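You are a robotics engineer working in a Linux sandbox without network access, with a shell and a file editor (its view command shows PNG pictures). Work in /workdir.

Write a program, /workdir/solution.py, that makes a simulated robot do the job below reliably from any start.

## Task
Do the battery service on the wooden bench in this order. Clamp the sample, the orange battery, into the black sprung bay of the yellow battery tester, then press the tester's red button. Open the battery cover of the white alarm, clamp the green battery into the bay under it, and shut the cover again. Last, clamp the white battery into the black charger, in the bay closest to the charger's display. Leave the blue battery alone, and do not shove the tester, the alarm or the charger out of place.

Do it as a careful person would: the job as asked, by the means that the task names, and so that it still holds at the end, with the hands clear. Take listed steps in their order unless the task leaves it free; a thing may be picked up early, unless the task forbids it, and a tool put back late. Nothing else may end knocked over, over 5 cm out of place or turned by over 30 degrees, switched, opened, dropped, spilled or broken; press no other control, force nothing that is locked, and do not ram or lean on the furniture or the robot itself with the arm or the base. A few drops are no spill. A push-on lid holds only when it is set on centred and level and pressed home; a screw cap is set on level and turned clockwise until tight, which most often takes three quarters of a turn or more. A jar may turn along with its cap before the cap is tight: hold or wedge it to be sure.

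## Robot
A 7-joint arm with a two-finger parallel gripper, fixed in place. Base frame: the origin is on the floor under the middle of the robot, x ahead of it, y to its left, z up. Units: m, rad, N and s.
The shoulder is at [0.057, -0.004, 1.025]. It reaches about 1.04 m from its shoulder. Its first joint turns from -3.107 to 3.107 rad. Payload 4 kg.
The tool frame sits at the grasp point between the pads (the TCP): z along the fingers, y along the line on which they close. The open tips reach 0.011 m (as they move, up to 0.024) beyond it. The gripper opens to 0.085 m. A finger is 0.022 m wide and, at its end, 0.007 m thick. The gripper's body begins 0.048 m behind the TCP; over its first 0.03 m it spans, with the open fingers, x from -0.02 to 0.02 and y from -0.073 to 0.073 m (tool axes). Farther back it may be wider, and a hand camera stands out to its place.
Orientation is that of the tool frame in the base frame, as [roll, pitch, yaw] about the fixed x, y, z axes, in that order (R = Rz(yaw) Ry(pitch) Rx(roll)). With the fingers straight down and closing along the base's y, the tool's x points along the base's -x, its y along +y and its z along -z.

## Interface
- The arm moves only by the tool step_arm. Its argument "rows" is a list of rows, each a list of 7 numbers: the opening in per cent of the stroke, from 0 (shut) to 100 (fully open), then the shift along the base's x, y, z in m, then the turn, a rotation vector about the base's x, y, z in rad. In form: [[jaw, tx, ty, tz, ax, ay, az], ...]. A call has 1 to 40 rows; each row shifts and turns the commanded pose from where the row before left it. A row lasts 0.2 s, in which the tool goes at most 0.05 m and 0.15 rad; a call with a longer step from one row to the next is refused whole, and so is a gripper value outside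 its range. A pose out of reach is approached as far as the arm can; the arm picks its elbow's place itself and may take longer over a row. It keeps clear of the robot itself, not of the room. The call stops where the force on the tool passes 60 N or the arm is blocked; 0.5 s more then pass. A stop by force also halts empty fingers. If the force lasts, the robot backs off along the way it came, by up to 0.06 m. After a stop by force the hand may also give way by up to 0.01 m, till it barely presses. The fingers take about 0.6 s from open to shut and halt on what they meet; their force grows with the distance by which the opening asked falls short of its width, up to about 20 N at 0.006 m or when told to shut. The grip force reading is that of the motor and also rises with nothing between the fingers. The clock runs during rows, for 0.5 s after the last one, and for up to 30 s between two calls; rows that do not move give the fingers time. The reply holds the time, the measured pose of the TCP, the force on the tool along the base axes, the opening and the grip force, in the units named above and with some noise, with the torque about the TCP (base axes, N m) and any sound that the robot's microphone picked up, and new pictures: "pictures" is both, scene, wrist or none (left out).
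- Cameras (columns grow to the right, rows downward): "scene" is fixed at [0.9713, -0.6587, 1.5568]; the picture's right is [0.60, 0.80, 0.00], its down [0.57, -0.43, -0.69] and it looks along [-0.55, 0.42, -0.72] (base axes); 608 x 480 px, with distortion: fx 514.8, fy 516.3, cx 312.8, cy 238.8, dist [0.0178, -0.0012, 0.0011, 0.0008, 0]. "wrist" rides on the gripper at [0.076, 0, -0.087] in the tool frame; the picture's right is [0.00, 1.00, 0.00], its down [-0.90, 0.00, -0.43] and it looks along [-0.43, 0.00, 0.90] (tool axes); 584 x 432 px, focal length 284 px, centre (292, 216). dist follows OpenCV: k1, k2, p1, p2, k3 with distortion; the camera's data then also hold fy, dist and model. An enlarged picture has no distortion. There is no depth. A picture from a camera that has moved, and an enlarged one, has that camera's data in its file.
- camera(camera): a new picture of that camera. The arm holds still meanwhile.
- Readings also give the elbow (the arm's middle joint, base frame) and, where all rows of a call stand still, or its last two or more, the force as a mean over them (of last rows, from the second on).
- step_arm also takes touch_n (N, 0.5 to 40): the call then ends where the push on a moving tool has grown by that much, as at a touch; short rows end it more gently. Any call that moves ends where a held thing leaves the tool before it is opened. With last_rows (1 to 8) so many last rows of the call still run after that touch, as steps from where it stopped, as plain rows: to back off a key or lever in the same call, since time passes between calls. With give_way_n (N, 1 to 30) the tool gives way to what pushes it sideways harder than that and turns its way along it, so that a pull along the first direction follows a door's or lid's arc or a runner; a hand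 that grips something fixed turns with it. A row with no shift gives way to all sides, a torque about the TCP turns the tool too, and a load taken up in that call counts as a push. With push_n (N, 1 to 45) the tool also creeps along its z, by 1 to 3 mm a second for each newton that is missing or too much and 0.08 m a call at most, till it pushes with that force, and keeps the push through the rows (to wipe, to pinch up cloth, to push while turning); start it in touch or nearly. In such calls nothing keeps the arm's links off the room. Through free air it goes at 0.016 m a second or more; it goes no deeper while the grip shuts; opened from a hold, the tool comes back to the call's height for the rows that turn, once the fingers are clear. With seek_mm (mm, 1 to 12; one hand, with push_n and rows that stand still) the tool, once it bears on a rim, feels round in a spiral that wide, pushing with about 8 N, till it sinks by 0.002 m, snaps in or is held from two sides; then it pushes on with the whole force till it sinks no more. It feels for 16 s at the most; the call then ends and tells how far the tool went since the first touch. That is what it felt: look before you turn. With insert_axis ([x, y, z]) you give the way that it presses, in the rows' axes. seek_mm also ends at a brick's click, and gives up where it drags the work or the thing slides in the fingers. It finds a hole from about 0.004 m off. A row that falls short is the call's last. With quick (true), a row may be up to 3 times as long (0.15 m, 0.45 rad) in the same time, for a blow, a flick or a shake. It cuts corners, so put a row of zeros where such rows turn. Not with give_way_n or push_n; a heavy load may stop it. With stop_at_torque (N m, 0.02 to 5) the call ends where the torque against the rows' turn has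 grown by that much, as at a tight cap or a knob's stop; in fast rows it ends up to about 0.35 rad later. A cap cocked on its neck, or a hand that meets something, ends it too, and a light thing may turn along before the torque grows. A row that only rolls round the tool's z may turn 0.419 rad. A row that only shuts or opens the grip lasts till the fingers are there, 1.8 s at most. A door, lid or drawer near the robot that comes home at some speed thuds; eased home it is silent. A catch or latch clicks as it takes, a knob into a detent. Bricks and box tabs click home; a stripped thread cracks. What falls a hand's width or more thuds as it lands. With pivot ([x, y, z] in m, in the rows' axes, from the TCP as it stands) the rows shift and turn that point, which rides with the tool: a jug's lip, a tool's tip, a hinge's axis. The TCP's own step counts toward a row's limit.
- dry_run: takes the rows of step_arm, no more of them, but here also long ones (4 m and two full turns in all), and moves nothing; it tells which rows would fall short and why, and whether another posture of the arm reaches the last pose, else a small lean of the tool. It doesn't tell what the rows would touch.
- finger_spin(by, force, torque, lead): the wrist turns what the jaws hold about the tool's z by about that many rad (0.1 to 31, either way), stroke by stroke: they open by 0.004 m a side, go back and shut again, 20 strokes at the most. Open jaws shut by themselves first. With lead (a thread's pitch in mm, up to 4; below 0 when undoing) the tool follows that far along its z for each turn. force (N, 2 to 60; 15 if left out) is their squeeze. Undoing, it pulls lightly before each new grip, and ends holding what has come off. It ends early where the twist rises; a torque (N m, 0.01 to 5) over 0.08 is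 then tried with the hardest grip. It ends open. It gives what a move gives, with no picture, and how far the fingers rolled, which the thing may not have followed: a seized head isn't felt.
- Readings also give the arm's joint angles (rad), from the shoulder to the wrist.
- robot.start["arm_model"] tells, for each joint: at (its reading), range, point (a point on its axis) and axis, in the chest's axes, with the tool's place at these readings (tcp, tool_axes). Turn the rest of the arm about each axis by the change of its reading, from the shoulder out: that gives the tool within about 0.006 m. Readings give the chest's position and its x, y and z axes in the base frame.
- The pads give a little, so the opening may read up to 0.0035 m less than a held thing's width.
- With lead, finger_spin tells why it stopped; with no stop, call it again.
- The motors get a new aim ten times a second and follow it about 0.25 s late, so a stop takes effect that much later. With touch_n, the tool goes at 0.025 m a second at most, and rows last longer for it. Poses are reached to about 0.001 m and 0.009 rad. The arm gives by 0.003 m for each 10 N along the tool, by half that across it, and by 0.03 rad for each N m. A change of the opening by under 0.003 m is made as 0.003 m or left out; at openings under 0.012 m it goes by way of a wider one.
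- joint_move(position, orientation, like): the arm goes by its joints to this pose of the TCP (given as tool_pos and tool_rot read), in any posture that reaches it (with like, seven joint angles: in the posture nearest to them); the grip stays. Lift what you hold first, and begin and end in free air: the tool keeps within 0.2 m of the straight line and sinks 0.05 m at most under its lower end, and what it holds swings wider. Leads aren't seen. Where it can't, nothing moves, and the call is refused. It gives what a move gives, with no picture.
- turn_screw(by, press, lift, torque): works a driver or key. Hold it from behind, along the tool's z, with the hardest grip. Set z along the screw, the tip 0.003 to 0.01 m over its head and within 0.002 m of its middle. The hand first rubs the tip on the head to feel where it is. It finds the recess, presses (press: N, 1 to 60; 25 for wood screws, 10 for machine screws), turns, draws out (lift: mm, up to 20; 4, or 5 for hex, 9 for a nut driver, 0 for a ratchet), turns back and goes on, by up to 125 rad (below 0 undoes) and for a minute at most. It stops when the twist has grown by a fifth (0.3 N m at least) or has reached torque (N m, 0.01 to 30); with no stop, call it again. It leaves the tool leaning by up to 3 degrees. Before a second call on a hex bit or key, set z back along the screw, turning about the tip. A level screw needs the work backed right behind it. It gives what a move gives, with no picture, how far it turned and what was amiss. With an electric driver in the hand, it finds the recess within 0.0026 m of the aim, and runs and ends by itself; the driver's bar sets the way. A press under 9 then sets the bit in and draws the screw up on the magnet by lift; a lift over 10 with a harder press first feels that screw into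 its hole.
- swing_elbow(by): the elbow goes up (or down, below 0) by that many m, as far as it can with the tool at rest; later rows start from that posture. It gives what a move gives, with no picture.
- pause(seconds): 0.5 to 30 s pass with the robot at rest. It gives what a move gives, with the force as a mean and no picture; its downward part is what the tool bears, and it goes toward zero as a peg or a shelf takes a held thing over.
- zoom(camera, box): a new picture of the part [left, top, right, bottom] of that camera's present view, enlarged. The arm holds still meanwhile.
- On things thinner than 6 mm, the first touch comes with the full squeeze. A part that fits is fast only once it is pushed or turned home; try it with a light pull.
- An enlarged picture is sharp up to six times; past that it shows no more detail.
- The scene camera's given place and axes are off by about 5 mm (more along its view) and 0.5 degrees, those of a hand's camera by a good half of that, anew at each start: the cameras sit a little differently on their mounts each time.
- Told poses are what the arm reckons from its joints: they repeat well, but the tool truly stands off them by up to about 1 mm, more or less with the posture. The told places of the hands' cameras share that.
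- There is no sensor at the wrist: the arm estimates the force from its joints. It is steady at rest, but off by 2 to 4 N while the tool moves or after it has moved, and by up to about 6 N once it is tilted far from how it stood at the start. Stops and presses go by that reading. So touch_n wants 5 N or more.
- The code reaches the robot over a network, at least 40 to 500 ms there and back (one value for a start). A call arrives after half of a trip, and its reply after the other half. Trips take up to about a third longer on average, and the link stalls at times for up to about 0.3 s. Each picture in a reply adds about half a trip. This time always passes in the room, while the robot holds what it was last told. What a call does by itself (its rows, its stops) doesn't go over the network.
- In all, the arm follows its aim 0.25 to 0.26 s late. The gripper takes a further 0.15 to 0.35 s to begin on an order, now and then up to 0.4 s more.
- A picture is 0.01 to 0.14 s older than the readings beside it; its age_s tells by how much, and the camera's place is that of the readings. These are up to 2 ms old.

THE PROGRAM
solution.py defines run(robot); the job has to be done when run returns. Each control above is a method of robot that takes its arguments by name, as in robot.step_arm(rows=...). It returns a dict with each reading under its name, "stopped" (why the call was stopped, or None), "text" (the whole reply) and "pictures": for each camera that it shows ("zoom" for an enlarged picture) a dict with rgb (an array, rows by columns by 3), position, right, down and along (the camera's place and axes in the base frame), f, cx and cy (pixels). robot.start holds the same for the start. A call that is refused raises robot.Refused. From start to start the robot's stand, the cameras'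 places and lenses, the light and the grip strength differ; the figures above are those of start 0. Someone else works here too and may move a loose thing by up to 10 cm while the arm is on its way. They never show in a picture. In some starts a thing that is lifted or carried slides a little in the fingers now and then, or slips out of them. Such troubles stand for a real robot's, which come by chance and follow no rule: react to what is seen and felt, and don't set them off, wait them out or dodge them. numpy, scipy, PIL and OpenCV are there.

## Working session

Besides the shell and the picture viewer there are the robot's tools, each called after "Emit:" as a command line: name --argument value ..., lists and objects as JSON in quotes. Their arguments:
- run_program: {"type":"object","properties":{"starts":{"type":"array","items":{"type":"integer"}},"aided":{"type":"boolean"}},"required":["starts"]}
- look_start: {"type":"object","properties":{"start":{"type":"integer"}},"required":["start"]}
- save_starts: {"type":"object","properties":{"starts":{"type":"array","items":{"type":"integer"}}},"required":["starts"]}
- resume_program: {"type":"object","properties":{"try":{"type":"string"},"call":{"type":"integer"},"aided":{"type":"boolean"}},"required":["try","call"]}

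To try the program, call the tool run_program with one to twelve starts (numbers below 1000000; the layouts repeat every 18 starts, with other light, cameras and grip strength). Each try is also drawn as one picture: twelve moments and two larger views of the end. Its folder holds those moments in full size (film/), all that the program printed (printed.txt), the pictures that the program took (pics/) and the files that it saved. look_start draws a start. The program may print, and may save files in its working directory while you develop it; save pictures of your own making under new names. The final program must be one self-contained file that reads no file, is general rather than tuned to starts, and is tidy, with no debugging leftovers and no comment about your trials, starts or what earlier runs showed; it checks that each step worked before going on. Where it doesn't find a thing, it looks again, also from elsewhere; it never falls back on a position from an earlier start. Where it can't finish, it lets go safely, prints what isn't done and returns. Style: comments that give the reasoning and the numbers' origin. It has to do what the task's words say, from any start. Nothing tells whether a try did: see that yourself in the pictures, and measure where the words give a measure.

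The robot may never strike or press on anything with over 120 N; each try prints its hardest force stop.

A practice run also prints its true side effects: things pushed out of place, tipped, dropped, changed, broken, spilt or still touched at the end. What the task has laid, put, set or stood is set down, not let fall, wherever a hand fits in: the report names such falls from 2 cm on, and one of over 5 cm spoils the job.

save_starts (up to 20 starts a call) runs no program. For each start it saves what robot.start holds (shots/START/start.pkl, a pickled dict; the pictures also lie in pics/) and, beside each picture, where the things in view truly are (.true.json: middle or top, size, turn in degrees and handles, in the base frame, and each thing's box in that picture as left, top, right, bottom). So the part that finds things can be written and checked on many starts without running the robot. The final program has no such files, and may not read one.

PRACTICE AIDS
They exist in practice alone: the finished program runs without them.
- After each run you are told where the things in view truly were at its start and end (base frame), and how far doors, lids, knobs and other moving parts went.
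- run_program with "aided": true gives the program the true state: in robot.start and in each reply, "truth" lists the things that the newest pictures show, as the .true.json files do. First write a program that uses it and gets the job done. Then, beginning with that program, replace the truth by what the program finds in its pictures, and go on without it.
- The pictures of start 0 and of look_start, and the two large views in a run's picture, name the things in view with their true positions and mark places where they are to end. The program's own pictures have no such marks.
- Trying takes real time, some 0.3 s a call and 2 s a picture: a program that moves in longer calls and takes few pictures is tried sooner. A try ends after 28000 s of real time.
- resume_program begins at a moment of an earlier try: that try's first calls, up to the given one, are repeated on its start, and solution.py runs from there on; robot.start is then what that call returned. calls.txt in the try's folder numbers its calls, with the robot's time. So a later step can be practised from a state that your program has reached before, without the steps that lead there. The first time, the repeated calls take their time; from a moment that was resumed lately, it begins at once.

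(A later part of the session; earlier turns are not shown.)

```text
truly, at the end (base frame, m): rechargeable battery middle [0.52, -0.273, 0.857], turned 135.0 degrees; battery tester bay top [0.553, -0.072, 0.866], turned 45.0 degrees; battery tester test button middle [0.598, -0.081, 0.868], slid to -0.0 (shut 0.0, open 0.002); alarm battery cover middle [0.458, -0.522, 0.882], turned to -0.0 degrees (shut 0.0, open 105.0); rechargeable battery middle [0.365, -0.328, 0.857], turned -45.0 degrees; alarm battery bay top [0.457, -0.521, 0.862], turned -135.0 degrees; rechargeable battery middle [0.442, -0.195, 0.857], turned 135.0 degrees; charger front bay top [0.749, -0.446, 0.87], turned -135.0 degrees; rechargeable battery middle [0.35, -0.244, 0.857], turned 135.0 degrees; battery tester middle [0.567, -0.087, 0.863], turned 45.0 degrees; carbon monoxide alarm middle [0.437, -0.5, 0.866], turned -135.0 degrees; blusher brush middle [0.714, -0.134, 0.863], turned 50.0 degrees; alarm test button middle [0.405, -0.5, 0.884], slid to -0.0 (shut 0.0, open 0.002); foundation brush middle [0.757, -0.177, 0.86], turned 50.0 degrees; battery charger middle [0.753, -0.449, 0.865], turned -135.0 degrees; electric toothbrush middle [0.657, -0.58, 0.937], turned -135.0 degrees
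truly, parts that move: battery tester test button slides from 0 (shut) to 2 (open) mm: -0 at the start, -0 to -0 on the way, -0 at the end; alarm battery cover turns from 0 (shut) to 105 (open) degrees: -0 at the start, -0 to -0 on the way, -0 at the end; alarm test button slides from 0 (shut) to 2 (open) mm: -0 at the start, -0 to -0 on the way, -0 at the end; battery tester bay spring slides from 0 (shut) to 2 (open) mm: -0 at the start, -0 to -0 on the way, -0 at the end; steriliser box start button slides from 0 (shut) to 2 (open) mm: -0 at the start, -0 to -0 on the way, -0 at the end; brush washer ribbed disc turns from 0 (shut) to 360 (open) degrees: -0 at the start, -0 to -0 on the way, -0 at the end; charger front bay spring slides from 0 (shut) to 2 (open) mm: -0 at the start, -0 to -0 on the way, -0 at the end; charger rear bay spring slides from 0 (shut) to 2 (open) mm: -0 at the start, -0 to -0 on the way, -0 at the end
jmove [ 0.425 -0.262  1.159] [-0.63  0.   -0.    1.59 -0.    1.1   0.  ] 0.0
jm t 5.7 p [0.4249, -0.2616, 1.1587] r [3.138, -0.447, -0.623] F [-0.7, -2.7, -1.0] T [0.26, -0.35, 0.03] w 0.0853 ff 0.0 q [-0.749, 0.007, -0.126, 1.588, 0.005, 1.1, -0.003] stop None
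orange grip in hand [-0.2  0.1 20.7] 135.0 90 w 0.0144 39.8 60.1
     TEXT ['mean force: [-0.5, 0.5, -0.08]']
orange lift in hand [-0.7 -0.1 21.3] 135.0 90 w 0.0144 39.7 61.5
orange hover in hand [-0.   0.1 19.9] -45.0 100 w 0.0144 39.4 68.8
orange back in hand [-0.2 -0.5 19.7] 135.0 90 w 0.0144 40.4 76.4
green grip in hand [ 0.4  0.5 20.3] -45.0 90 w 0.0144 39.8 96.3
     TEXT ['mean force: [0.52, -0.75, 0.25]']
green lift in hand [ 0.8  0.1 20.6] -45.0 90 w 0.0144 39.2 97.8
green hover in hand [-0.   0.  20.7] 135.0 100 w 0.0144 40.0 105.0
green back in hand [ 0.9 -0.  19.5] -45.0 90 w 0.014 40.0 112.4
white grip in hand [ 0.3  0.5 20.7] 135.0 90 w 0.0144 40.1 131.9
     TEXT ['mean force: [-0.85, 2.98, 1.14]']
white lift in hand [ 0.6  0.2 20.7] 135.0 90 w 0.0144 39.4 133.3
white hover in hand [ 0.4  0.  20.2] 136.0 99 w 0.0144 40.0 141.4
white back in hand [ 0.4  0.3 20.6] 135.0 90 w 0.0144 40.2 149.8

start 8: the program ran to its end; ended at 159 s after 105 calls; force stops 0; side effects: none; picture: runs/008_start8/film.png
truly, at the start (base frame, m): rechargeable battery middle [0.449, -0.273, 0.857], turned 135.0 degrees; battery tester bay top [0.482, -0.072, 0.866], turned 45.0 degrees; battery tester test button middle [0.527, -0.081, 0.868], slid to -0.0 (shut 0.0, open 0.002); alarm battery cover middle [0.388, -0.522, 0.882], turned to -0.0 degrees (shut 0.0, open 105.0); rechargeable battery middle [0.294, -0.329, 0.857], turned -45.0 degrees; alarm battery bay top [0.386, -0.521, 0.862], turned -135.0 degrees; rechargeable battery middle [0.371, -0.195, 0.857], turned 135.0 degrees; alarm test button middle [0.334, -0.5, 0.884], slid to -0.0 (shut 0.0, open 0.002); rechargeable battery middle [0.279, -0.244, 0.857], turned 135.0 degrees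; carbon monoxide alarm middle [0.366, -0.5, 0.866], turned -135.0 degrees; toothbrush head middle [0.585, -0.578, 1.05], turned -135.0 degrees; electric toothbrush power button middle [0.576, -0.569, 0.957], slid to -0.0 (shut 0.0, open 0.002); electric toothbrush middle [0.587, -0.58, 0.937], turned -135.0 degrees; dental retainer middle [0.479, -0.649, 0.855], turned -135.0 degrees; battery tester middle [0.497, -0.087, 0.863], turned 45.0 degrees; toothbrush charger middle [0.587, -0.58, 0.866], turned -135.0 degrees
truly, at the end (base frame, m): rechargeable battery middle [0.448, -0.272, 0.857], turned 135.0 degrees; battery tester bay top [0.482, -0.072, 0.866], turned 45.0 degrees; battery tester test button middle [0.527, -0.081, 0.868], slid to -0.0 (shut 0.0, open 0.002); alarm battery cover middle [0.388, -0.522, 0.882], turned to -0.0 degrees (shut 0.0, open 105.0); rechargeable battery middle [0.293, -0.328, 0.857], turned -45.0 degrees; alarm battery bay top [0.386, -0.521, 0.862], turned -135.0 degrees; rechargeable battery middle [0.371, -0.195, 0.857], turned 135.0 degrees; rechargeable battery middle [0.279, -0.244, 0.857], turned 135.0 degrees; battery tester middle [0.497, -0.087, 0.863], turned 45.0 degrees; carbon monoxide alarm middle [0.366, -0.5, 0.866], turned -135.0 degrees; blusher brush middle [0.643, -0.134, 0.863], turned 50.0 degrees; alarm test button middle [0.334, -0.5, 0.884], slid to -0.0 (shut 0.0, open 0.002); foundation brush middle [0.686, -0.177, 0.86], turned 50.0 degrees; brush washer power button middle [0.757, -0.284, 0.89], slid to -0.0 (shut 0.0, open 0.002); battery charger middle [0.682, -0.449, 0.865], turned -135.0 degrees; electric toothbrush power button middle [0.576, -0.569, 0.957], slid to -0.0 (shut 0.0, open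 0.002)
truly, parts that move: battery tester test button slides from 0 (shut) to 2 (open) mm: -0 at the start, -0 to -0 on the way, -0 at the end; alarm battery cover turns from 0 (shut) to 105 (open) degrees: -0 at the start, -0 to -0 on the way, -0 at the end; alarm test button slides from 0 (shut) to 2 (open) mm: -0 at the start, -0 to -0 on the way, -0 at the end; electric toothbrush power button slides from 0 (shut) to 2 (open) mm: -0 at the start, -0 to -0 on the way, -0 at the end; battery tester bay spring slides from 0 (shut) to 2 (open) mm: -0 at the start, -0 to -0 on the way, -0 at the end; brush washer power button slides from 0 (shut) to 2 (open) mm: -0 at the start, -0 to -0 on the way, -0 at the end; steriliser box start button slides from 0 (shut) to 2 (open) mm: -0 at the start, -0 to -0 on the way, -0 at the end; charger rear bay spring slides from 0 (shut) to 2 (open) mm: -0 at the start, -0 to -0 on the way, -0 at the end
jmove [ 0.356 -0.259  1.159] [-0.73 -0.13 -0.    1.71 -0.    1.11  0.01] 0.0
jm t 6.8 p [0.3554, -0.2592, 1.1589] r [-3.142, -0.445, -0.717] F [-1.0, 1.0, 0.3] T [0.17, -0.4, 0.05] w 0.0853 ff 0.0 q [-0.709, -0.131, 0.014, 1.712, 0.0, 1.115, 0.005] stop None
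STOP clock: 28.5
tool_pos: [0.447, -0.0756, 0.9323]
tool_rot: [3.058, -0.721, 0.019]
force: [0.3, 3.1, 0.5]
torque: [-0.13, -0.01, -0.04]
gripper_width: 0.0853
finger_force: 0.1
joint angles: [-1.379, 0.485, -1.429, 2.529, -1.051, -0.513, 1.321]
elbow: [0.086, -0.1891, 1.4001]
out of reach, approached as far as the arm can: row 15 (row 15: joint 4 at its end (1 is at the shoulder); short by 0.003 m and 0.052 rad)
joints allow a turn about the tool's z of: [4.712, -2.269]
chest position: [-0.0, 0.0001, 1.025]
chest axes: [[1.0, 0.0, 0.0], [0.0, 1.0, 0.0], [0.0, 0.0, 1.0]]
orange grip in hand [ 0.1 -0.2 19.8] 135.0 90 w 0.0145 41.9 61.9
     TEXT ['mean force: [-0.98, 1.17, 0.86]']
orange lift in hand [-0.9 -0.5 20.1] 135.0 90 w 0.0145 41.3 63.3
orange hover in hand [-0.7 -0.7 19.9] -45.0 100 w 0.0145 41.3 70.4
orange back in hand [-0.6 -0.5 19.9] 135.0 90 w 0.0139 41.9 77.9
green grip in hand [ 0.5  0.6 19.9] -45.0 90 w 0.0145 42.0 97.7
     TEXT ['mean force: [-1.54, 1.17, 0.09]']
green lift in hand [ 0.5 -0.  20.5] -45.0 90 w 0.0145 41.6 99.2
green hover in hand [ 0.9  0.2 20.9] 135.0 100 w 0.0145 42.0 106.4
green back in hand [ 0.2  0.  19.8] -45.0 90 w 0.0145 41.7 113.8
white grip in hand [ 0.  -0.1 20.8] 135.0 90 w 0.0145 41.7 133.5
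     TEXT ['mean force: [-1.07, -0.02, -0.14]']
white lift in hand [-0.  -0.4 21.1] 135.0 90 w 0.0145 41.5 134.9
white hover in hand [ 0.2 -0.1 20.8] 135.0 99 w 0.0145 41.7 142.8
white back in hand [ 0.1 -0.1 21. ] 135.0 90 w 0.0145 42.2 150.9

start 9: the program ran to its end; ended at 158 s after 105 calls; force stops 0; side effects: none; picture: runs/008_start9/film.png
truly, at the start (base frame, m): rechargeable battery middle [0.413, -0.237, 0.857], turned 135.0 degrees; battery tester bay top [0.447, -0.037, 0.866], turned 45.0 degrees; battery tester test button middle [0.492, -0.045, 0.868], slid to -0.0 (shut 0.0, open 0.002); alarm battery cover middle [0.352, -0.487, 0.882], turned to -0.0 degrees (shut 0.0, open 105.0); rechargeable battery middle [0.258, -0.293, 0.857], turned -45.0 degrees; alarm battery bay top [0.351, -0.485, 0.862], turned -135.0 degrees; rechargeable battery middle [0.336, -0.159, 0.857], turned 135.0 degrees; charger front bay top [0.643, -0.41, 0.87], turned -135.0 degrees; alarm test button middle [0.299, -0.465, 0.884], slid to -0.0 (shut 0.0, open 0.002); carbon monoxide alarm middle [0.331, -0.465, 0.866], turned -135.0 degrees; rechargeable battery middle [0.244, -0.209, 0.857], turned 135.0 degrees; toothbrush head middle [0.55, -0.543, 1.05], turned -135.0 degrees; electric toothbrush power button middle [0.54, -0.533, 0.957], slid to -0.0 (shut 0.0, open 0.002); electric toothbrush middle [0.552, -0.544, 0.937], turned -135.0 degrees; dental retainer middle [0.444, -0.614, 0.855], turned -135.0 degrees; toothbrush charger middle [0.552, -0.544, 0.866], turned -135.0 degrees
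truly, at the end (base frame, m): rechargeable battery middle [0.413, -0.237, 0.857], turned 135.0 degrees; battery tester bay top [0.447, -0.037, 0.866], turned 45.0 degrees; battery tester test button middle [0.492, -0.045, 0.868], slid to -0.0 (shut 0.0, open 0.002); alarm battery cover middle [0.352, -0.487, 0.882], turned to -0.0 degrees (shut 0.0, open 105.0); rechargeable battery middle [0.259, -0.294, 0.857], turned -45.0 degrees; alarm battery bay top [0.351, -0.485, 0.862], turned -135.0 degrees; rechargeable battery middle [0.337, -0.161, 0.857], turned 135.0 degrees; charger front bay top [0.643, -0.41, 0.87], turned -135.0 degrees; rechargeable battery middle [0.244, -0.209, 0.857], turned 135.0 degrees; battery tester middle [0.461, -0.051, 0.863], turned 45.0 degrees; carbon monoxide alarm middle [0.331, -0.465, 0.866], turned -135.0 degrees; blusher brush middle [0.608, -0.099, 0.863], turned 50.0 degrees; alarm test button middle [0.299, -0.465, 0.884], slid to -0.0 (shut 0.0, open 0.002); foundation brush middle [0.651, -0.141, 0.86], turned 50.0 degrees; brush washer power button middle [0.722, -0.248, 0.89], slid to -0.0 (shut 0.0, open 0.002); battery charger middle [0.647, -0.414, 0.865], turned -135.0 degrees
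truly, parts that move: battery tester test button slides from 0 (shut) to 2 (open) mm: -0 at the start, -0 to -0 on the way, -0 at the end; alarm battery cover turns from 0 (shut) to 105 (open) degrees: -0 at the start, -0 to -0 on the way, -0 at the end; alarm test button slides from 0 (shut) to 2 (open) mm: -0 at the start, -0 to -0 on the way, -0 at the end; electric toothbrush power button slides from 0 (shut) to 2 (open) mm: -0 at the start, -0 to -0 on the way, -0 at the end; battery tester bay spring slides from 0 (shut) to 2 (open) mm: -0 at the start, -0 to -0 on the way, -0 at the end; brush washer power button slides from 0 (shut) to 2 (open) mm: -0 at the start, -0 to -0 on the way, -0 at the end; brush washer ribbed disc turns from 0 (shut) to 360 (open) degrees: -0 at the start, -0 to -0 on the way, -0 at the end; charger front bay spring slides from 0 (shut) to 2 (open) mm: -0 at the start, -0 to -0 on the way, -0 at the end
jmove [ 0.32  -0.225  1.159] [-0.72 -0.25 -0.    1.8  -0.    1.14  0.01] 0.0
jm t 7.1 p [0.3205, -0.2253, 1.1588] r [3.141, -0.445, -0.716] F [2.3, 0.8, -0.3] T [0.18, 0.31, -0.18] w 0.0853 ff 0.1 q [-0.682, -0.248, 0.024, 1.801, 0.01, 1.143, -0.01] stop None
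STOP clock: 28.1
tool_pos: [0.4187, -0.0445, 0.9349]
tool_rot: [3.002, -0.646, 0.285]
force: [2.3, -0.1, -0.1]
torque: [0.32, 0.17, -0.01]
gripper_width: 0.0853
finger_force: 0.1
joint angles: [-1.571, 0.271, -1.436, 2.527, -0.934, -0.119, 1.429]
elbow: [0.0489, -0.107, 1.4321]
out of reach, approached as far as the arm can: row 14 (row 14: joint 4 at its end (1 is at the shoulder); short by 0.005 m and 0.122 rad)
joints allow a turn about the tool's z of: [4.887, -3.84]
chest position: [-0.0001, -0.0, 1.0248]
chest axes: [[1.0, 0.0, 0.0], [0.0, 1.0, 0.0], [0.0, 0.0, 1.0]]
orange grip in hand [ 0.2 -0.2 20.3] 135.0 90 w 0.0144 36.4 62.9
     TEXT ['mean force: [0.47, 0.1, 0.22]']
orange lift in hand [-0.9 -0.4 20.8] 135.0 90 w 0.0144 36.7 64.2
orange hover in hand [-1.2 -0.4 20.8] -45.0 100 w 0.0144 37.3 71.2
orange back in hand [-1.4 -0.  20.6] 135.0 90 w 0.0144 36.7 78.5
green grip in hand [-0.5 -0.3 21.1] -45.0 90 w 0.0144 36.9 97.7
     TEXT ['mean force: [0.76, -0.55, 1.3]']
green lift in hand [ 0.3 -0.3 20.8] -45.0 90 w 0.0144 36.8 99.0
green hover in hand [ 0.1 -0.  20.9] 135.0 100 w 0.0144 36.8 106.0
green back in hand [ 0.5  0.2 20.7] -45.0 90 w 0.0144 37.0 113.3
white grip in hand [ 0.4  0.1 20.7] 135.0 90 w 0.0144 36.6 132.4
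     TEXT ['mean force: [0.18, 0.27, 0.89]']
white lift in hand [ 0.5  0.3 21.1] 135.0 90 w 0.0144 36.7 133.7
white hover in hand [-0.6 -0.9 20.1] 135.0 99 w 0.0144 36.8 141.7
white back in hand [ 0.4  0.4 20.5] 135.0 90 w 0.0144 36.7 150.3

start 11: the program ran to its end; ended at 146 s after 105 calls; force stops 0; side effects: none; picture: runs/008_start11/film.png
truly, at the start (base frame, m): rechargeable battery middle [0.413, -0.237, 0.857], turned 135.0 degrees; battery tester bay top [0.447, -0.037, 0.866], turned 45.0 degrees; battery tester test button middle [0.492, -0.045, 0.868], slid to -0.0 (shut 0.0, open 0.002); alarm battery cover middle [0.352, -0.487, 0.882], turned to -0.0 degrees (shut 0.0, open 105.0); rechargeable battery middle [0.258, -0.293, 0.857], turned -45.0 degrees; alarm battery bay top [0.351, -0.485, 0.862], turned -135.0 degrees; rechargeable battery middle [0.336, -0.159, 0.857], turned 135.0 degrees; charger front bay top [0.643, -0.41, 0.87], turned -135.0 degrees; alarm test button middle [0.299, -0.465, 0.884], slid to -0.0 (shut 0.0, open 0.002); rechargeable battery middle [0.244, -0.209, 0.857], turned 135.0 degrees; carbon monoxide alarm middle [0.33, -0.465, 0.866], turned -135.0 degrees
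truly, at the end (base frame, m): rechargeable battery middle [0.414, -0.237, 0.857], turned 135.0 degrees; battery tester bay top [0.447, -0.037, 0.866], turned 45.0 degrees; battery tester test button middle [0.492, -0.045, 0.868], slid to -0.0 (shut 0.0, open 0.002); alarm battery cover middle [0.352, -0.487, 0.882], turned to -0.0 degrees (shut 0.0, open 105.0); rechargeable battery middle [0.258, -0.293, 0.857], turned -45.0 degrees; alarm battery bay top [0.351, -0.485, 0.862], turned -135.0 degrees; rechargeable battery middle [0.336, -0.16, 0.857], turned 135.0 degrees; charger front bay top [0.643, -0.41, 0.87], turned -135.0 degrees; rechargeable battery middle [0.244, -0.209, 0.857], turned 135.0 degrees; battery tester middle [0.461, -0.051, 0.863], turned 45.0 degrees; carbon monoxide alarm middle [0.33, -0.465, 0.866], turned -135.0 degrees; blusher brush middle [0.608, -0.099, 0.863], turned 50.0 degrees; alarm test button middle [0.299, -0.465, 0.884], slid to -0.0 (shut 0.0, open 0.002); foundation brush middle [0.651, -0.142, 0.86], turned 50.0 degrees; battery charger middle [0.647, -0.414, 0.865], turned -135.0 degrees; electric toothbrush middle [0.551, -0.545, 0.937], turned -135.0 degrees
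truly, parts that move: battery tester test button slides from 0 (shut) to 2 (open) mm: -0 at the start, -0 to -0 on the way, -0 at the end; alarm battery cover turns from 0 (shut) to 105 (open) degrees: -0 at the start, -0 to -0 on the way, -0 at the end; alarm test button slides from 0 (shut) to 2 (open) mm: -0 at the start, -0 to -0 on the way, -0 at the end; battery tester bay spring slides from 0 (shut) to 2 (open) mm: -0 at the start, -0 to -0 on the way, -0 at the end; brush washer power button slides from 0 (shut) to 2 (open) mm: -0 at the start, -0 to -0 on the way, -0 at the end; charger rear bay spring slides from 0 (shut) to 2 (open) mm: -0 at the start, -0 to -0 on the way, -0 at the end; brush washer ribbed disc turns from 0 (shut) to 360 (open) degrees: -0 at the start, -0 to -0 on the way, -0 at the end; charger front bay spring slides from 0 (shut) to 2 (open) mm: -0 at the start, -0 to -0 on the way, -0 at the end
jmove [ 0.32  -0.225  1.159] [-0.72 -0.25 -0.    1.8  -0.    1.14  0.01] 0.0
jm t 5.3 p [0.3206, -0.2247, 1.1588] r [-3.14, -0.447, -0.712] F [0.4, 0.4, 1.7] T [-0.14, 0.01, -0.14] w 0.0851 ff 0.1 q [-0.71, -0.25, 0.007, 1.803, -0.003, 1.141, 0.007] stop None
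STOP clock: 24.2
tool_pos: [0.4188, -0.044, 0.935]
tool_rot: [3.003, -0.646, 0.278]
force: [-0.2, 1.0, 2.7]
torque: [-0.07, 0.2, -0.31]
gripper_width: 0.0851
finger_force: 0.1
joint angles: [-1.559, 0.244, -1.408, 2.529, -0.761, -0.098, 1.248]
elbow: [0.0499, -0.0961, 1.435]
out of reach, approached as far as the arm can: row 14 (row 14: joint 4 at its end (1 is at the shoulder); short by 0.005 m and 0.122 rad)
joints allow a turn about the tool's z of: [4.887, -3.84]
chest position: [0.0001, -0.0001, 1.0247]
chest axes: [[1.0, 0.0, 0.0], [0.0, 1.0, 0.0], [0.0, 0.0, 1.0]]
orange grip in hand [ 0.5 -0.6 20.7] 135.0 90 w 0.0143 26.8 56.4
     TEXT ['mean force: [0.49, 0.36, 1.03]']
orange lift in hand [-0.4  0.2 20.8] 135.0 90 w 0.0143 27.4 57.5
orange hover in hand [-1.3  0.6 21.1] -45.0 100 w 0.0143 26.9 64.3
orange back in hand [-0.1 -0.8 21. ] 135.0 90 w 0.0143 26.5 71.2
green grip in hand [-0.3  0.4 20.1] -45.0 90 w 0.0143 26.9 88.6
     TEXT ['mean force: [0.58, 0.71, 1.19]']
green lift in hand [ 0.4 -0.6 20.8] -45.0 90 w 0.0143 26.6 89.8
green hover in hand [ 1.  -0.3 18.9] 136.0 100 w 0.0143 27.1 96.7
green back in hand [-0.2 -0.2 20.5] -45.0 90 w 0.0143 26.5 103.6
white grip in hand [ 0.1 -0.1 20.6] 135.0 90 w 0.0143 26.6 121.1
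     TEXT ['mean force: [-0.43, 0.27, -0.21]']
white lift in hand [ 0.1 -0.1 20.3] 135.0 90 w 0.0143 27.7 122.3
white hover in hand [-1.4  0.4 20.2] 135.0 99 w 0.0143 26.9 130.0
white back in hand [-0.6  0.2 20.9] 135.0 90 w 0.0143 26.6 138.1

start 13: the program crashed; ended at 0 s after 1 calls; force stops 0; side effects: none; picture: runs/008_start13/film.png
truly, at the start (base frame, m): rechargeable battery middle [0.413, -0.237, 0.857], turned 135.0 degrees; battery tester bay top [0.447, -0.037, 0.866], turned 45.0 degrees; battery tester test button middle [0.492, -0.045, 0.868], slid to -0.0 (shut 0.0, open 0.002); alarm battery cover middle [0.352, -0.487, 0.882], turned to -0.0 degrees (shut 0.0, open 105.0); rechargeable battery middle [0.258, -0.293, 0.857], turned -45.0 degrees; alarm battery bay top [0.351, -0.485, 0.862], turned -135.0 degrees; rechargeable battery middle [0.336, -0.159, 0.857], turned 135.0 degrees; charger front bay top [0.643, -0.41, 0.87], turned -135.0 degrees; battery tester middle [0.461, -0.051, 0.863], turned 45.0 degrees; blusher brush middle [0.608, -0.099, 0.863], turned 50.0 degrees; foundation brush middle [0.651, -0.142, 0.86], turned 50.0 degrees; rechargeable battery middle [0.244, -0.209, 0.857], turned 135.0 degrees; nail buffer middle [0.778, 0.056, 0.861], turned 37.0 degrees; comb middle [0.82, -0.014, 0.852], turned 48.0 degrees
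truly, at the end (base frame, m): rechargeable battery middle [0.413, -0.237, 0.857], turned 135.0 degrees; battery tester bay top [0.447, -0.037, 0.866], turned 45.0 degrees; battery tester test button middle [0.492, -0.045, 0.868], slid to -0.0 (shut 0.0, open 0.002); alarm battery cover middle [0.352, -0.487, 0.882], turned to -0.0 degrees (shut 0.0, open 105.0); rechargeable battery middle [0.258, -0.293, 0.857], turned -45.0 degrees; alarm battery bay top [0.351, -0.485, 0.862], turned -135.0 degrees; rechargeable battery middle [0.336, -0.159, 0.857], turned 135.0 degrees; charger front bay top [0.643, -0.41, 0.87], turned -135.0 degrees; battery tester middle [0.461, -0.051, 0.863], turned 45.0 degrees; blusher brush middle [0.608, -0.099, 0.863], turned 50.0 degrees; foundation brush middle [0.651, -0.142, 0.86], turned 50.0 degrees; rechargeable battery middle [0.244, -0.209, 0.857], turned 135.0 degrees; nail buffer middle [0.778, 0.056, 0.861], turned 37.0 degrees; comb middle [0.82, -0.014, 0.852], turned 48.0 degrees
truly, parts that move: battery tester test button slides from 0 (shut) to 2 (open) mm: -0 at the start, -0 to -0 on the way, -0 at the end; alarm battery cover turns from 0 (shut) to 105 (open) degrees: -0 at the start, -0 to -0 on the way, -0 at the end
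jmove [ 0.32  -0.225  1.159] [-0.72 -0.25 -0.    1.8  -0.    1.14  0.01] 0.0
Traceback (most recent call last):
  File "solution.py", line 163, in run
    R=tool_R(az(g),D(25.5)); jmove(a,kin,g+[0,0,0.42]-R@[0.076,0,-0.087],R); a.sync()
                             ~~~~~^^^^^^^^^^^^^^^^^^^^^^^^^^^^^^^^^^^^^^^^^
  File "solution.py", line 66, in jmove
    a.last = a.r.joint_move(position=[float(v) for v in p], orientation=[float(v) for v in Rot.from_matrix(R).as_euler('xyz')], like=[float(v) for v in q])
             ~~~~~~~~~~~~~~^^^^^^^^^^^^^^^^^^^^^^^^^^^^^^^^^^^^^^^^^^^^^^^^^^^^^^^^^^^^^^^^^^^^^^^^^^^^^^^^^^^^^^^^^^^^^^^^^^^^^^^^^^^^^^^^^^^^^^^^^^^^^^^^
Refused: it found no way there; nothing moved

start 14: the program ran to its end; ended at 150 s after 105 calls; force stops 0; side effects: none; picture: runs/008_start14/film.png
truly, at the start (base frame, m): rechargeable battery middle [0.449, -0.273, 0.857], turned 135.0 degrees; battery tester bay top [0.482, -0.072, 0.866], turned 45.0 degrees; battery tester test button middle [0.527, -0.081, 0.868], slid to -0.0 (shut 0.0, open 0.002); alarm battery cover middle [0.388, -0.522, 0.882], turned to -0.0 degrees (shut 0.0, open 105.0); rechargeable battery middle [0.294, -0.329, 0.857], turned -45.0 degrees; alarm battery bay top [0.386, -0.521, 0.862], turned -135.0 degrees; rechargeable battery middle [0.371, -0.195, 0.857], turned 135.0 degrees; charger front bay top [0.679, -0.446, 0.87], turned -135.0 degrees; alarm test button middle [0.334, -0.5, 0.884], slid to -0.0 (shut 0.0, open 0.002); carbon monoxide alarm middle [0.366, -0.5, 0.866], turned -135.0 degrees; rechargeable battery middle [0.279, -0.244, 0.857], turned 135.0 degrees; toothbrush head middle [0.585, -0.578, 1.05], turned -135.0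 degrees; electric toothbrush power button middle [0.576, -0.569, 0.957], slid to -0.0 (shut 0.0, open 0.002); electric toothbrush middle [0.587, -0.58, 0.937], turned -135.0 degrees; battery tester middle [0.497, -0.087, 0.863], turned 45.0 degrees; battery charger middle [0.682, -0.449, 0.865], turned -135.0 degrees
truly, at the end (base frame, m): rechargeable battery middle [0.448, -0.271, 0.857], turned 135.0 degrees; battery tester bay top [0.482, -0.072, 0.866], turned 45.0 degrees; battery tester test button middle [0.527, -0.081, 0.868], slid to -0.0 (shut 0.0, open 0.002); alarm battery cover middle [0.388, -0.522, 0.882], turned to -0.0 degrees (shut 0.0, open 105.0); rechargeable battery middle [0.293, -0.328, 0.857], turned -45.0 degrees; alarm battery bay top [0.386, -0.521, 0.862], turned -135.0 degrees; rechargeable battery middle [0.37, -0.195, 0.857], turned 135.0 degrees; charger front bay top [0.679, -0.446, 0.87], turned -135.0 degrees; rechargeable battery middle [0.279, -0.244, 0.857], turned 135.0 degrees; battery tester middle [0.497, -0.087, 0.863], turned 45.0 degrees; blusher brush middle [0.643, -0.134, 0.863], turned 50.0 degrees; carbon monoxide alarm middle [0.366, -0.5, 0.866], turned -135.0 degrees; alarm test button middle [0.334, -0.5, 0.884], slid to -0.0 (shut 0.0, open 0.002); foundation brush middle [0.686, -0.177, 0.86], turned 50.0 degrees; brush washer power button middle [0.757, -0.284, 0.89], slid to -0.0 (shut 0.0, open 0.002); battery charger middle [0.682, -0.449, 0.865], turned -135.0 degrees
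truly, parts that move: battery tester test button slides from 0 (shut) to 2 (open) mm: -0 at the start, -0 to -0 on the way, -0 at the end; alarm battery cover turns from 0 (shut) to 105 (open) degrees: -0 at the start, -0 to -0 on the way, -0 at the end; alarm test button slides from 0 (shut) to 2 (open) mm: -0 at the start, -0 to -0 on the way, -0 at the end; electric toothbrush power button slides from 0 (shut) to 2 (open) mm: -0 at the start, -0 to -0 on the way, -0 at the end; battery tester bay spring slides from 0 (shut) to 2 (open) mm: -0 at the start, -0 to -0 on the way, -0 at the end; brush washer power button slides from 0 (shut) to 2 (open) mm: -0 at the start, -0 to -0 on the way, -0 at the end; brush washer ribbed disc turns from 0 (shut) to 360 (open) degrees: -0 at the start, -0 to -0 on the way, -0 at the end; charger front bay spring slides from 0 (shut) to 2 (open) mm: -0 at the start, -0 to -0 on the way, -0 at the end
jmove [ 0.356 -0.259  1.159] [-0.73 -0.13 -0.    1.71 -0.    1.11  0.01] 0.0
jm t 7.4 p [0.3549, -0.2599, 1.1591] r [3.14, -0.447, -0.719] F [-0.2, 0.4, -1.3] T [0.0, 0.01, 0.0] w 0.0852 ff 0.0 q [-0.679, -0.133, 0.04, 1.716, 0.007, 1.112, -0.002] stop None
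STOP clock: 26.4
tool_pos: [0.4473, -0.0759, 0.9311]
tool_rot: [3.06, -0.719, 0.016]
force: [0.0, -0.5, -0.9]
torque: [0.12, -0.1, 0.07]
gripper_width: 0.0852
finger_force: 0.1
joint angles: [-1.274, 0.304, -1.169, 2.529, -0.686, -0.319, 0.951]
elbow: [0.0859, -0.1182, 1.428]
out of reach, approached as far as the arm can: row 15 (row 15: joint 4 at its end (1 is at the shoulder); short by 0.002 m and 0.052 rad)
joints allow a turn about the tool's z of: [4.538, -2.967]
chest position: [0.0, 0.0, 1.0248]
chest axes: [[1.0, 0.0, 0.0], [0.0, 1.0, 0.0], [0.0, 0.0, 1.0]]
orange grip in hand [-0.1 -0.8 20.7] 135.0 90 w 0.0144 33.7 57.9
     TEXT ['mean force: [0.03, -1.11, -0.89]']
orange lift in hand [-1.8  0.6 20.8] 135.0 90 w 0.0144 34.0 59.1
orange hover in hand [-0.4 -0.4 20.8] -45.0 100 w 0.0144 33.6 66.0
orange back in hand [-0.6  0.9 20.9] 135.0 90 w 0.0144 34.1 73.0
green grip in hand [ 0.2  0.4 20.8] -45.0 90 w 0.0144 33.8 91.6
     TEXT ['mean force: [0.29, -0.05, -1.46]']
green lift in hand [ 1.5 -0.4 20.8] -45.0 90 w 0.0144 33.6 93.5
green hover in hand [ 0.2  0.9 21.2] 135.0 99 w 0.0144 33.3 100.4
green back in hand [ 0.6 -1.1 20.3] -45.0 90 w 0.0144 34.2 108.1
white grip in hand [ 0.4  0.3 20.3] 135.0 90 w 0.0144 34.1 125.5
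     TEXT ['mean force: [-0.24, -0.2, -0.47]']
white lift in hand [-0.1  1.1 20.3] 135.0 90 w 0.0144 34.0 127.4
white hover in hand [-0.7  0.9 20.4] 135.0 99 w 0.0144 33.6 134.9
white back in hand [ 0.7  0.6 20.7] 135.0 90 w 0.0144 33.7 142.7

start 16: the program ran to its end; ended at 153 s after 105 calls; force stops 0; side effects: none; picture: runs/008_start16/film.png
truly, at the start (base frame, m): rechargeable battery middle [0.449, -0.273, 0.857], turned 135.0 degrees; battery tester bay top [0.482, -0.072, 0.866], turned 45.0 degrees; battery tester test button middle [0.527, -0.081, 0.868], slid to -0.0 (shut 0.0, open 0.002); alarm battery cover middle [0.388, -0.522, 0.882], turned to -0.0 degrees (shut 0.0, open 105.0); rechargeable battery middle [0.294, -0.329, 0.857], turned -45.0 degrees; alarm battery bay top [0.386, -0.521, 0.862], turned -135.0 degrees; rechargeable battery middle [0.371, -0.195, 0.857], turned 135.0 degrees; charger front bay top [0.679, -0.446, 0.87], turned -135.0 degrees; rechargeable battery middle [0.279, -0.244, 0.857], turned 135.0 degrees; alarm test button middle [0.334, -0.5, 0.884], slid to -0.0 (shut 0.0, open 0.002); carbon monoxide alarm middle [0.366, -0.5, 0.866], turned -135.0 degrees
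truly, at the end (base frame, m): rechargeable battery middle [0.449, -0.273, 0.857], turned 134.0 degrees; battery tester bay top [0.482, -0.072, 0.866], turned 45.0 degrees; battery tester test button middle [0.527, -0.081, 0.868], slid to -0.0 (shut 0.0, open 0.002); alarm battery cover middle [0.388, -0.522, 0.882], turned to -0.0 degrees (shut 0.0, open 105.0); rechargeable battery middle [0.293, -0.328, 0.857], turned -45.0 degrees; alarm battery bay top [0.386, -0.521, 0.862], turned -135.0 degrees; rechargeable battery middle [0.371, -0.194, 0.857], turned 135.0 degrees; charger front bay top [0.679, -0.446, 0.87], turned -135.0 degrees; rechargeable battery middle [0.279, -0.244, 0.857], turned 135.0 degrees; battery tester middle [0.497, -0.087, 0.863], turned 45.0 degrees; carbon monoxide alarm middle [0.366, -0.5, 0.866], turned -135.0 degrees; blusher brush middle [0.643, -0.134, 0.863], turned 50.0 degrees; alarm test button middle [0.334, -0.5, 0.884], slid to -0.0 (shut 0.0, open 0.002); foundation brush middle [0.686, -0.177, 0.86], turned 50.0 degrees; brush washer power button middle [0.757, -0.284, 0.89], slid to -0.0 (shut 0.0, open 0.002); battery charger middle [0.682, -0.449, 0.865], turned -135.0 degrees
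truly, parts that move: battery tester test button slides from 0 (shut) to 2 (open) mm: -0 at the start, -0 to -0 on the way, -0 at the end; alarm battery cover turns from 0 (shut) to 105 (open) degrees: -0 at the start, -0 to -0 on the way, -0 at the end; alarm test button slides from 0 (shut) to 2 (open) mm: -0 at the start, -0 to -0 on the way, -0 at the end; battery tester bay spring slides from 0 (shut) to 2 (open) mm: -0 at the start, -0 to -0 on the way, -0 at the end; brush washer power button slides from 0 (shut) to 2 (open) mm: -0 at the start, -0 to -0 on the way, -0 at the end; brush washer ribbed disc turns from 0 (shut) to 360 (open) degrees: -0 at the start, -0 to -0 on the way, -0 at the end; charger front bay spring slides from 0 (shut) to 2 (open) mm: -0 at the start, -0 to -0 on the way, -0 at the end; charger rear bay spring slides from 0 (shut) to 2 (open) mm: -0 at the start, -0 to -0 on the way, -0 at the end
jmove [ 0.356 -0.259  1.159] [-0.72 -0.13 -0.    1.71 -0.    1.11  0.  ] 0.0
jm t 5.2 p [0.3553, -0.2592, 1.1586] r [-3.141, -0.447, -0.724] F [-1.8, -1.1, -0.9] T [0.16, -0.38, 0.23] w 0.0852 ff 0.2 q [-0.693, -0.133, 0.026, 1.716, 0.005, 1.112, -0.005] stop None
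STOP clock: 25.6
tool_pos: [0.4471, -0.0761, 0.9328]
tool_rot: [3.06, -0.723, 0.019]
force: [-1.5, -1.7, -0.4]
torque: [0.18, -0.35, 0.12]
gripper_width: 0.0852
finger_force: 0.0
joint angles: [-1.389, 0.518, -1.466, 2.527, -1.089, -0.553, 1.363]
elbow: [0.0861, -0.2019, 1.393]
out of reach, approached as far as the arm can: row 15 (row 15: joint 4 at its end (1 is at the shoulder); short by 0.003 m and 0.052 rad)
joints allow a turn about the tool's z of: [4.712, -2.793]
chest position: [-0.0002, -0.0001, 1.0248]
chest axes: [[1.0, 0.0, 0.0], [0.0, 1.0, 0.0], [0.0, 0.0, 1.0]]
orange grip in hand [-0.1  0.1 20.5] 135.0 90 w 0.0144 32.9 58.2
     TEXT ['mean force: [-0.56, -1.4, 0.03]']
orange lift in hand [-1.  -0.1 20.8] 135.0 90 w 0.0144 33.1 59.5
orange hover in hand [-1.5  0.2 21. ] -45.0 100 w 0.0144 32.6 66.4
orange back in hand [-1.7 -0.1 20.8] 135.0 90 w 0.0144 32.9 75.1
green grip in hand [-0.1  0.6 20.4] -45.0 90 w 0.0144 32.9 94.0
     TEXT ['mean force: [-0.81, -0.62, -0.34]']
green lift in hand [ 0.7  0.  20.8] -45.0 90 w 0.0144 32.8 95.5
green hover in hand [ 0.  -0.1 19.9] 136.0 100 w 0.0144 32.1 102.4
green back in hand [ 0.8 -0.5 20.2] -45.0 90 w 0.014 32.6 109.7
white grip in hand [-0.5 -0.9 20.3] 135.0 90 w 0.0144 32.4 128.5
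     TEXT ['mean force: [-0.55, -0.13, 0.27]']
white lift in hand [-0.7  0.4 20.9] 135.0 90 w 0.0144 33.2 130.0
white hover in hand [-0.8  0.5 21.2] 135.0 99 w 0.0144 32.6 137.5
white back in hand [-1.1 -0.2 20. ] 135.0 90 w 0.0144 33.2 145.3
```

```bash
cd /workdir; ls; ls dev runs; cat dev/lib0.py
```

```text
dev
pics
runs
shots
solution.py
start0
dev:
lib0.py
mont.py

runs:
002_start0
003_start1
004_start1
005_start1
006_start0
007_start0
008_start0
008_start1
008_start11
008_start13
008_start14
008_start16
008_start2
008_start3
008_start5
008_start6
008_start8
008_start9
import numpy as np, cv2, json, pickle
from scipy.spatial.transform import Rotation as Rot

def tool_R(yaw, pitch=0.0, roll=0.0):
    """tool x along heading yaw, z down; pitch about tool y, roll about tool x"""
    c, s = np.cos(yaw), np.sin(yaw)
    R = np.array([[c, s, 0], [s, -c, 0], [0, 0, -1.0]])
    return R @ Rot.from_rotvec([0, pitch, 0]).as_matrix() @ Rot.from_rotvec([roll, 0, 0]).as_matrix()

class Arm:
    def __init__(s, robot):
        s.r = robot; s.last = robot.start; s.jaw = min(100, s.last['gripper_width']/0.085*100)
    @property
    def p(s): return np.array(s.last['tool_pos'], float)
    @property
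    def R(s): return Rot.from_euler('xyz', s.last['tool_rot']).as_matrix()
    def step(s, rows, **k):
        s.last = s.r.step_arm(rows=[[float(v) for v in r] for r in rows], **k)
        return s.last
    def rows_to(s, p, R, dl=0.04, da=0.13):
        d = np.array(p) - s.p
        rv = Rot.from_matrix(R @ s.R.T).as_rotvec()
        n = int(max(1, np.ceil(np.linalg.norm(d)/dl), np.ceil(np.linalg.norm(rv)/da)))
        return [[s.jaw, *(d/n), *(rv/n)]]*n
    def go(s, p, R=None, jaw=None, dl=0.04, da=0.13, **k):
        if jaw is not None: s.jaw = jaw
        R = s.R if R is None else R
        rows = s.rows_to(p, R, dl, da)
        while rows:
            s.step(rows[:40], **k); rows = rows[40:]
            if s.last['stopped']: break
        return s.last
    def show(s, tag=''):
        l = s.last
        print(tag, 't', l['clock'], 'p', l['tool_pos'], 'r', l['tool_rot'], 'F', l['force'], 'T', l['torque'], 'w', l['gripper_width'], 'ff', l['finger_force'], 'q', l['joint angles'], 'stop', l['stopped'])

class Kin:
    def __init__(s, start):
        m = start['arm_model']
        s.q0 = np.array(m['at']); s.rng = np.array(m['range'])
        s.pt = np.array(m['point']); s.ax = np.array(m['axis']); s.ax /= np.linalg.norm(s.ax, axis=1)[:, None]
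        s.tcp = np.array(m['tcp']); s.R0 = np.array(m['tool_axes']).T
        s.c = np.array(start['chest position'])
    def fk(s, q):
        R = np.eye(3); t = np.zeros(3); pts = []
        for i in range(7):
            pts.append(R @ s.pt[i] + t + s.c)
            Ri = Rot.from_rotvec(s.ax[i]*(q[i]-s.q0[i])).as_matrix()
            t = t + R @ (s.pt[i] - Ri @ s.pt[i]); R = R @ Ri
        return R @ s.tcp + t + s.c, R @ s.R0, pts
    def natural(s, p, R):
        from scipy.optimize import least_squares
        az = np.arctan2(p[1], p[0]-0.06)
        yaw = np.arctan2(R[1,0], R[0,0])
        q7 = (yaw-az+np.pi) % (2*np.pi) - np.pi
        q = np.array([az, 0.6, 0, 1.3, 0, 1.2, np.clip(q7,-3,3)])
        def f(q):
            pp, RR, _ = s.fk(q)
            return np.r_[(pp-p)*10, Rot.from_matrix(RR @ R.T).as_rotvec(), 0.02*q[2]]
        r = least_squares(f, q, bounds=(s.rng[:,0]+0.02, s.rng[:,1]-0.02))
        return r.x, np.linalg.norm(r.fun[:6])

def jmove(a, kin, p, R):
    q, e = kin.natural(np.array(p), R)
    print('jmove', np.round(p,3), np.round(q,2), round(e,4))
    a.last = a.r.joint_move(position=[float(v) for v in p], orientation=[float(v) for v in Rot.from_matrix(R).as_euler('xyz')], like=[float(v) for v in q])
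    a.show('jm')

def settle(a, p, R, n=3, tol=0.0003, verbose=True):
    a.go(p, R)
    for i in range(n):
        e = np.array(p)-a.p; rv = Rot.from_matrix(R @ a.R.T).as_rotvec()
        if verbose: print('   err', np.round(e*1000,2), np.round(rv*1000,1))
        if np.linalg.norm(e) < tol and np.linalg.norm(rv) < 0.004: break
        a.step([[a.jaw,*e,*rv]])
def zoom(a, pt, z):
    R = a.R; cam = a.p + R @ np.array([0.076,0,-0.087])
    d = np.array(pt)-cam
    al = R @ np.array([-0.43,0,0.903]); dn = R @ np.array([-0.903,0,-0.43]); rt = R[:,1]
    u = 292+284.2*(d@rt)/(d@al); v = 216+284.2*(d@dn)/(d@al)
    u = np.clip(u, 292/z, 584-292/z); v = np.clip(v, 216/z, 432-216/z)
    return a.r.zoom(camera='wrist', box=[float(x) for x in (u-292/z, v-216/z, u+292/z, v+216/z)])['pictures']['zoom']
def szoom(a, pt, z=6):
    c = a.r.start['pictures']['scene'] if 'scene' in a.r.start.get('pictures',{}) else a.r.camera(camera='scene')['pictures']['scene']
    d = np.array(pt)-c['position']
    u = c['cx']+c['f']*(d@c['right'])/(d@c['along']); v = c['cy']+c['f']*(d@c['down'])/(d@c['along'])
    u = np.clip(u, 304/z, 608-304/z); v = np.clip(v, 240/z, 480-240/z)
    return a.r.zoom(camera='scene', box=[float(x) for x in (u-304/z, v-240/z, u+304/z, v+240/z)])['pictures']['zoom']
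def snd(a):
    t=[l for l in a.last['text'].split('\n') if l.split(':')[0] not in ('clock','tool_pos','tool_rot','force','torque','gripper_width','finger_force','joint angles','elbow','chest position','chest axes') and not l.startswith('joints allow')]
    if t: print('     TEXT', t)
def brief(a, tag=''):
    l=a.last; print(tag, l['clock'], 'p', l['tool_pos'], 'F', l['force'], 'T', l['torque'], 'w', l['gripper_width'], l['finger_force'], l['stopped'] or ''); snd(a)

def rx(a): return Rot.from_rotvec([a,0,0]).as_matrix()
def ry(a): return Rot.from_rotvec([0,a,0]).as_matrix()
def rz(a): return Rot.from_rotvec([0,0,a]).as_matrix()
DOWN = np.diag([1.,-1,-1]); TIP=0.0245; D=np.radians
class Arm2(Arm):
    def __init__(s, robot):
        super().__init__(robot); s.cp=s.p; s.cR=s.R
    def sync(s): s.cp=s.p; s.cR=s.R
    def path(s, poses, jaw=None, dl=0.03, da=0.12, **k):
        if jaw is not None: s.jaw=jaw
        rows=[]
        for p,R in poses:
            R = s.cR if R is None else R
            d=np.array(p)-s.cp; rv=Rot.from_matrix(R@s.cR.T).as_rotvec()
            n=int(max(1,np.ceil(np.linalg.norm(d)/dl),np.ceil(np.linalg.norm(rv)/da)))
            rows+=[[s.jaw,*(d/n),*(rv/n)]]*n; s.cp=np.array(p,float); s.cR=R
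        while rows:
            s.step(rows[:40],**k); rows=rows[40:]
            if s.last['stopped'] or 'out of reach' in s.last['text']: 
                print('STOP', s.last['text']); s.sync(); break
    def to(s,p,R=None,**k): s.path([(p,R)],**k)
    def tip(s,t,R,**k): s.to(np.array(t)-TIP*R[:,2],R,**k)
    def lean(s, t, Rf, axis_sign):
        for th in np.arange(0,40,1.0):
            R=Rf(D(th)); w=np.array(t)-0.334*R[:,2]
            if np.linalg.norm(w-[0.06,0,1.025])<0.722: return D(th)
```

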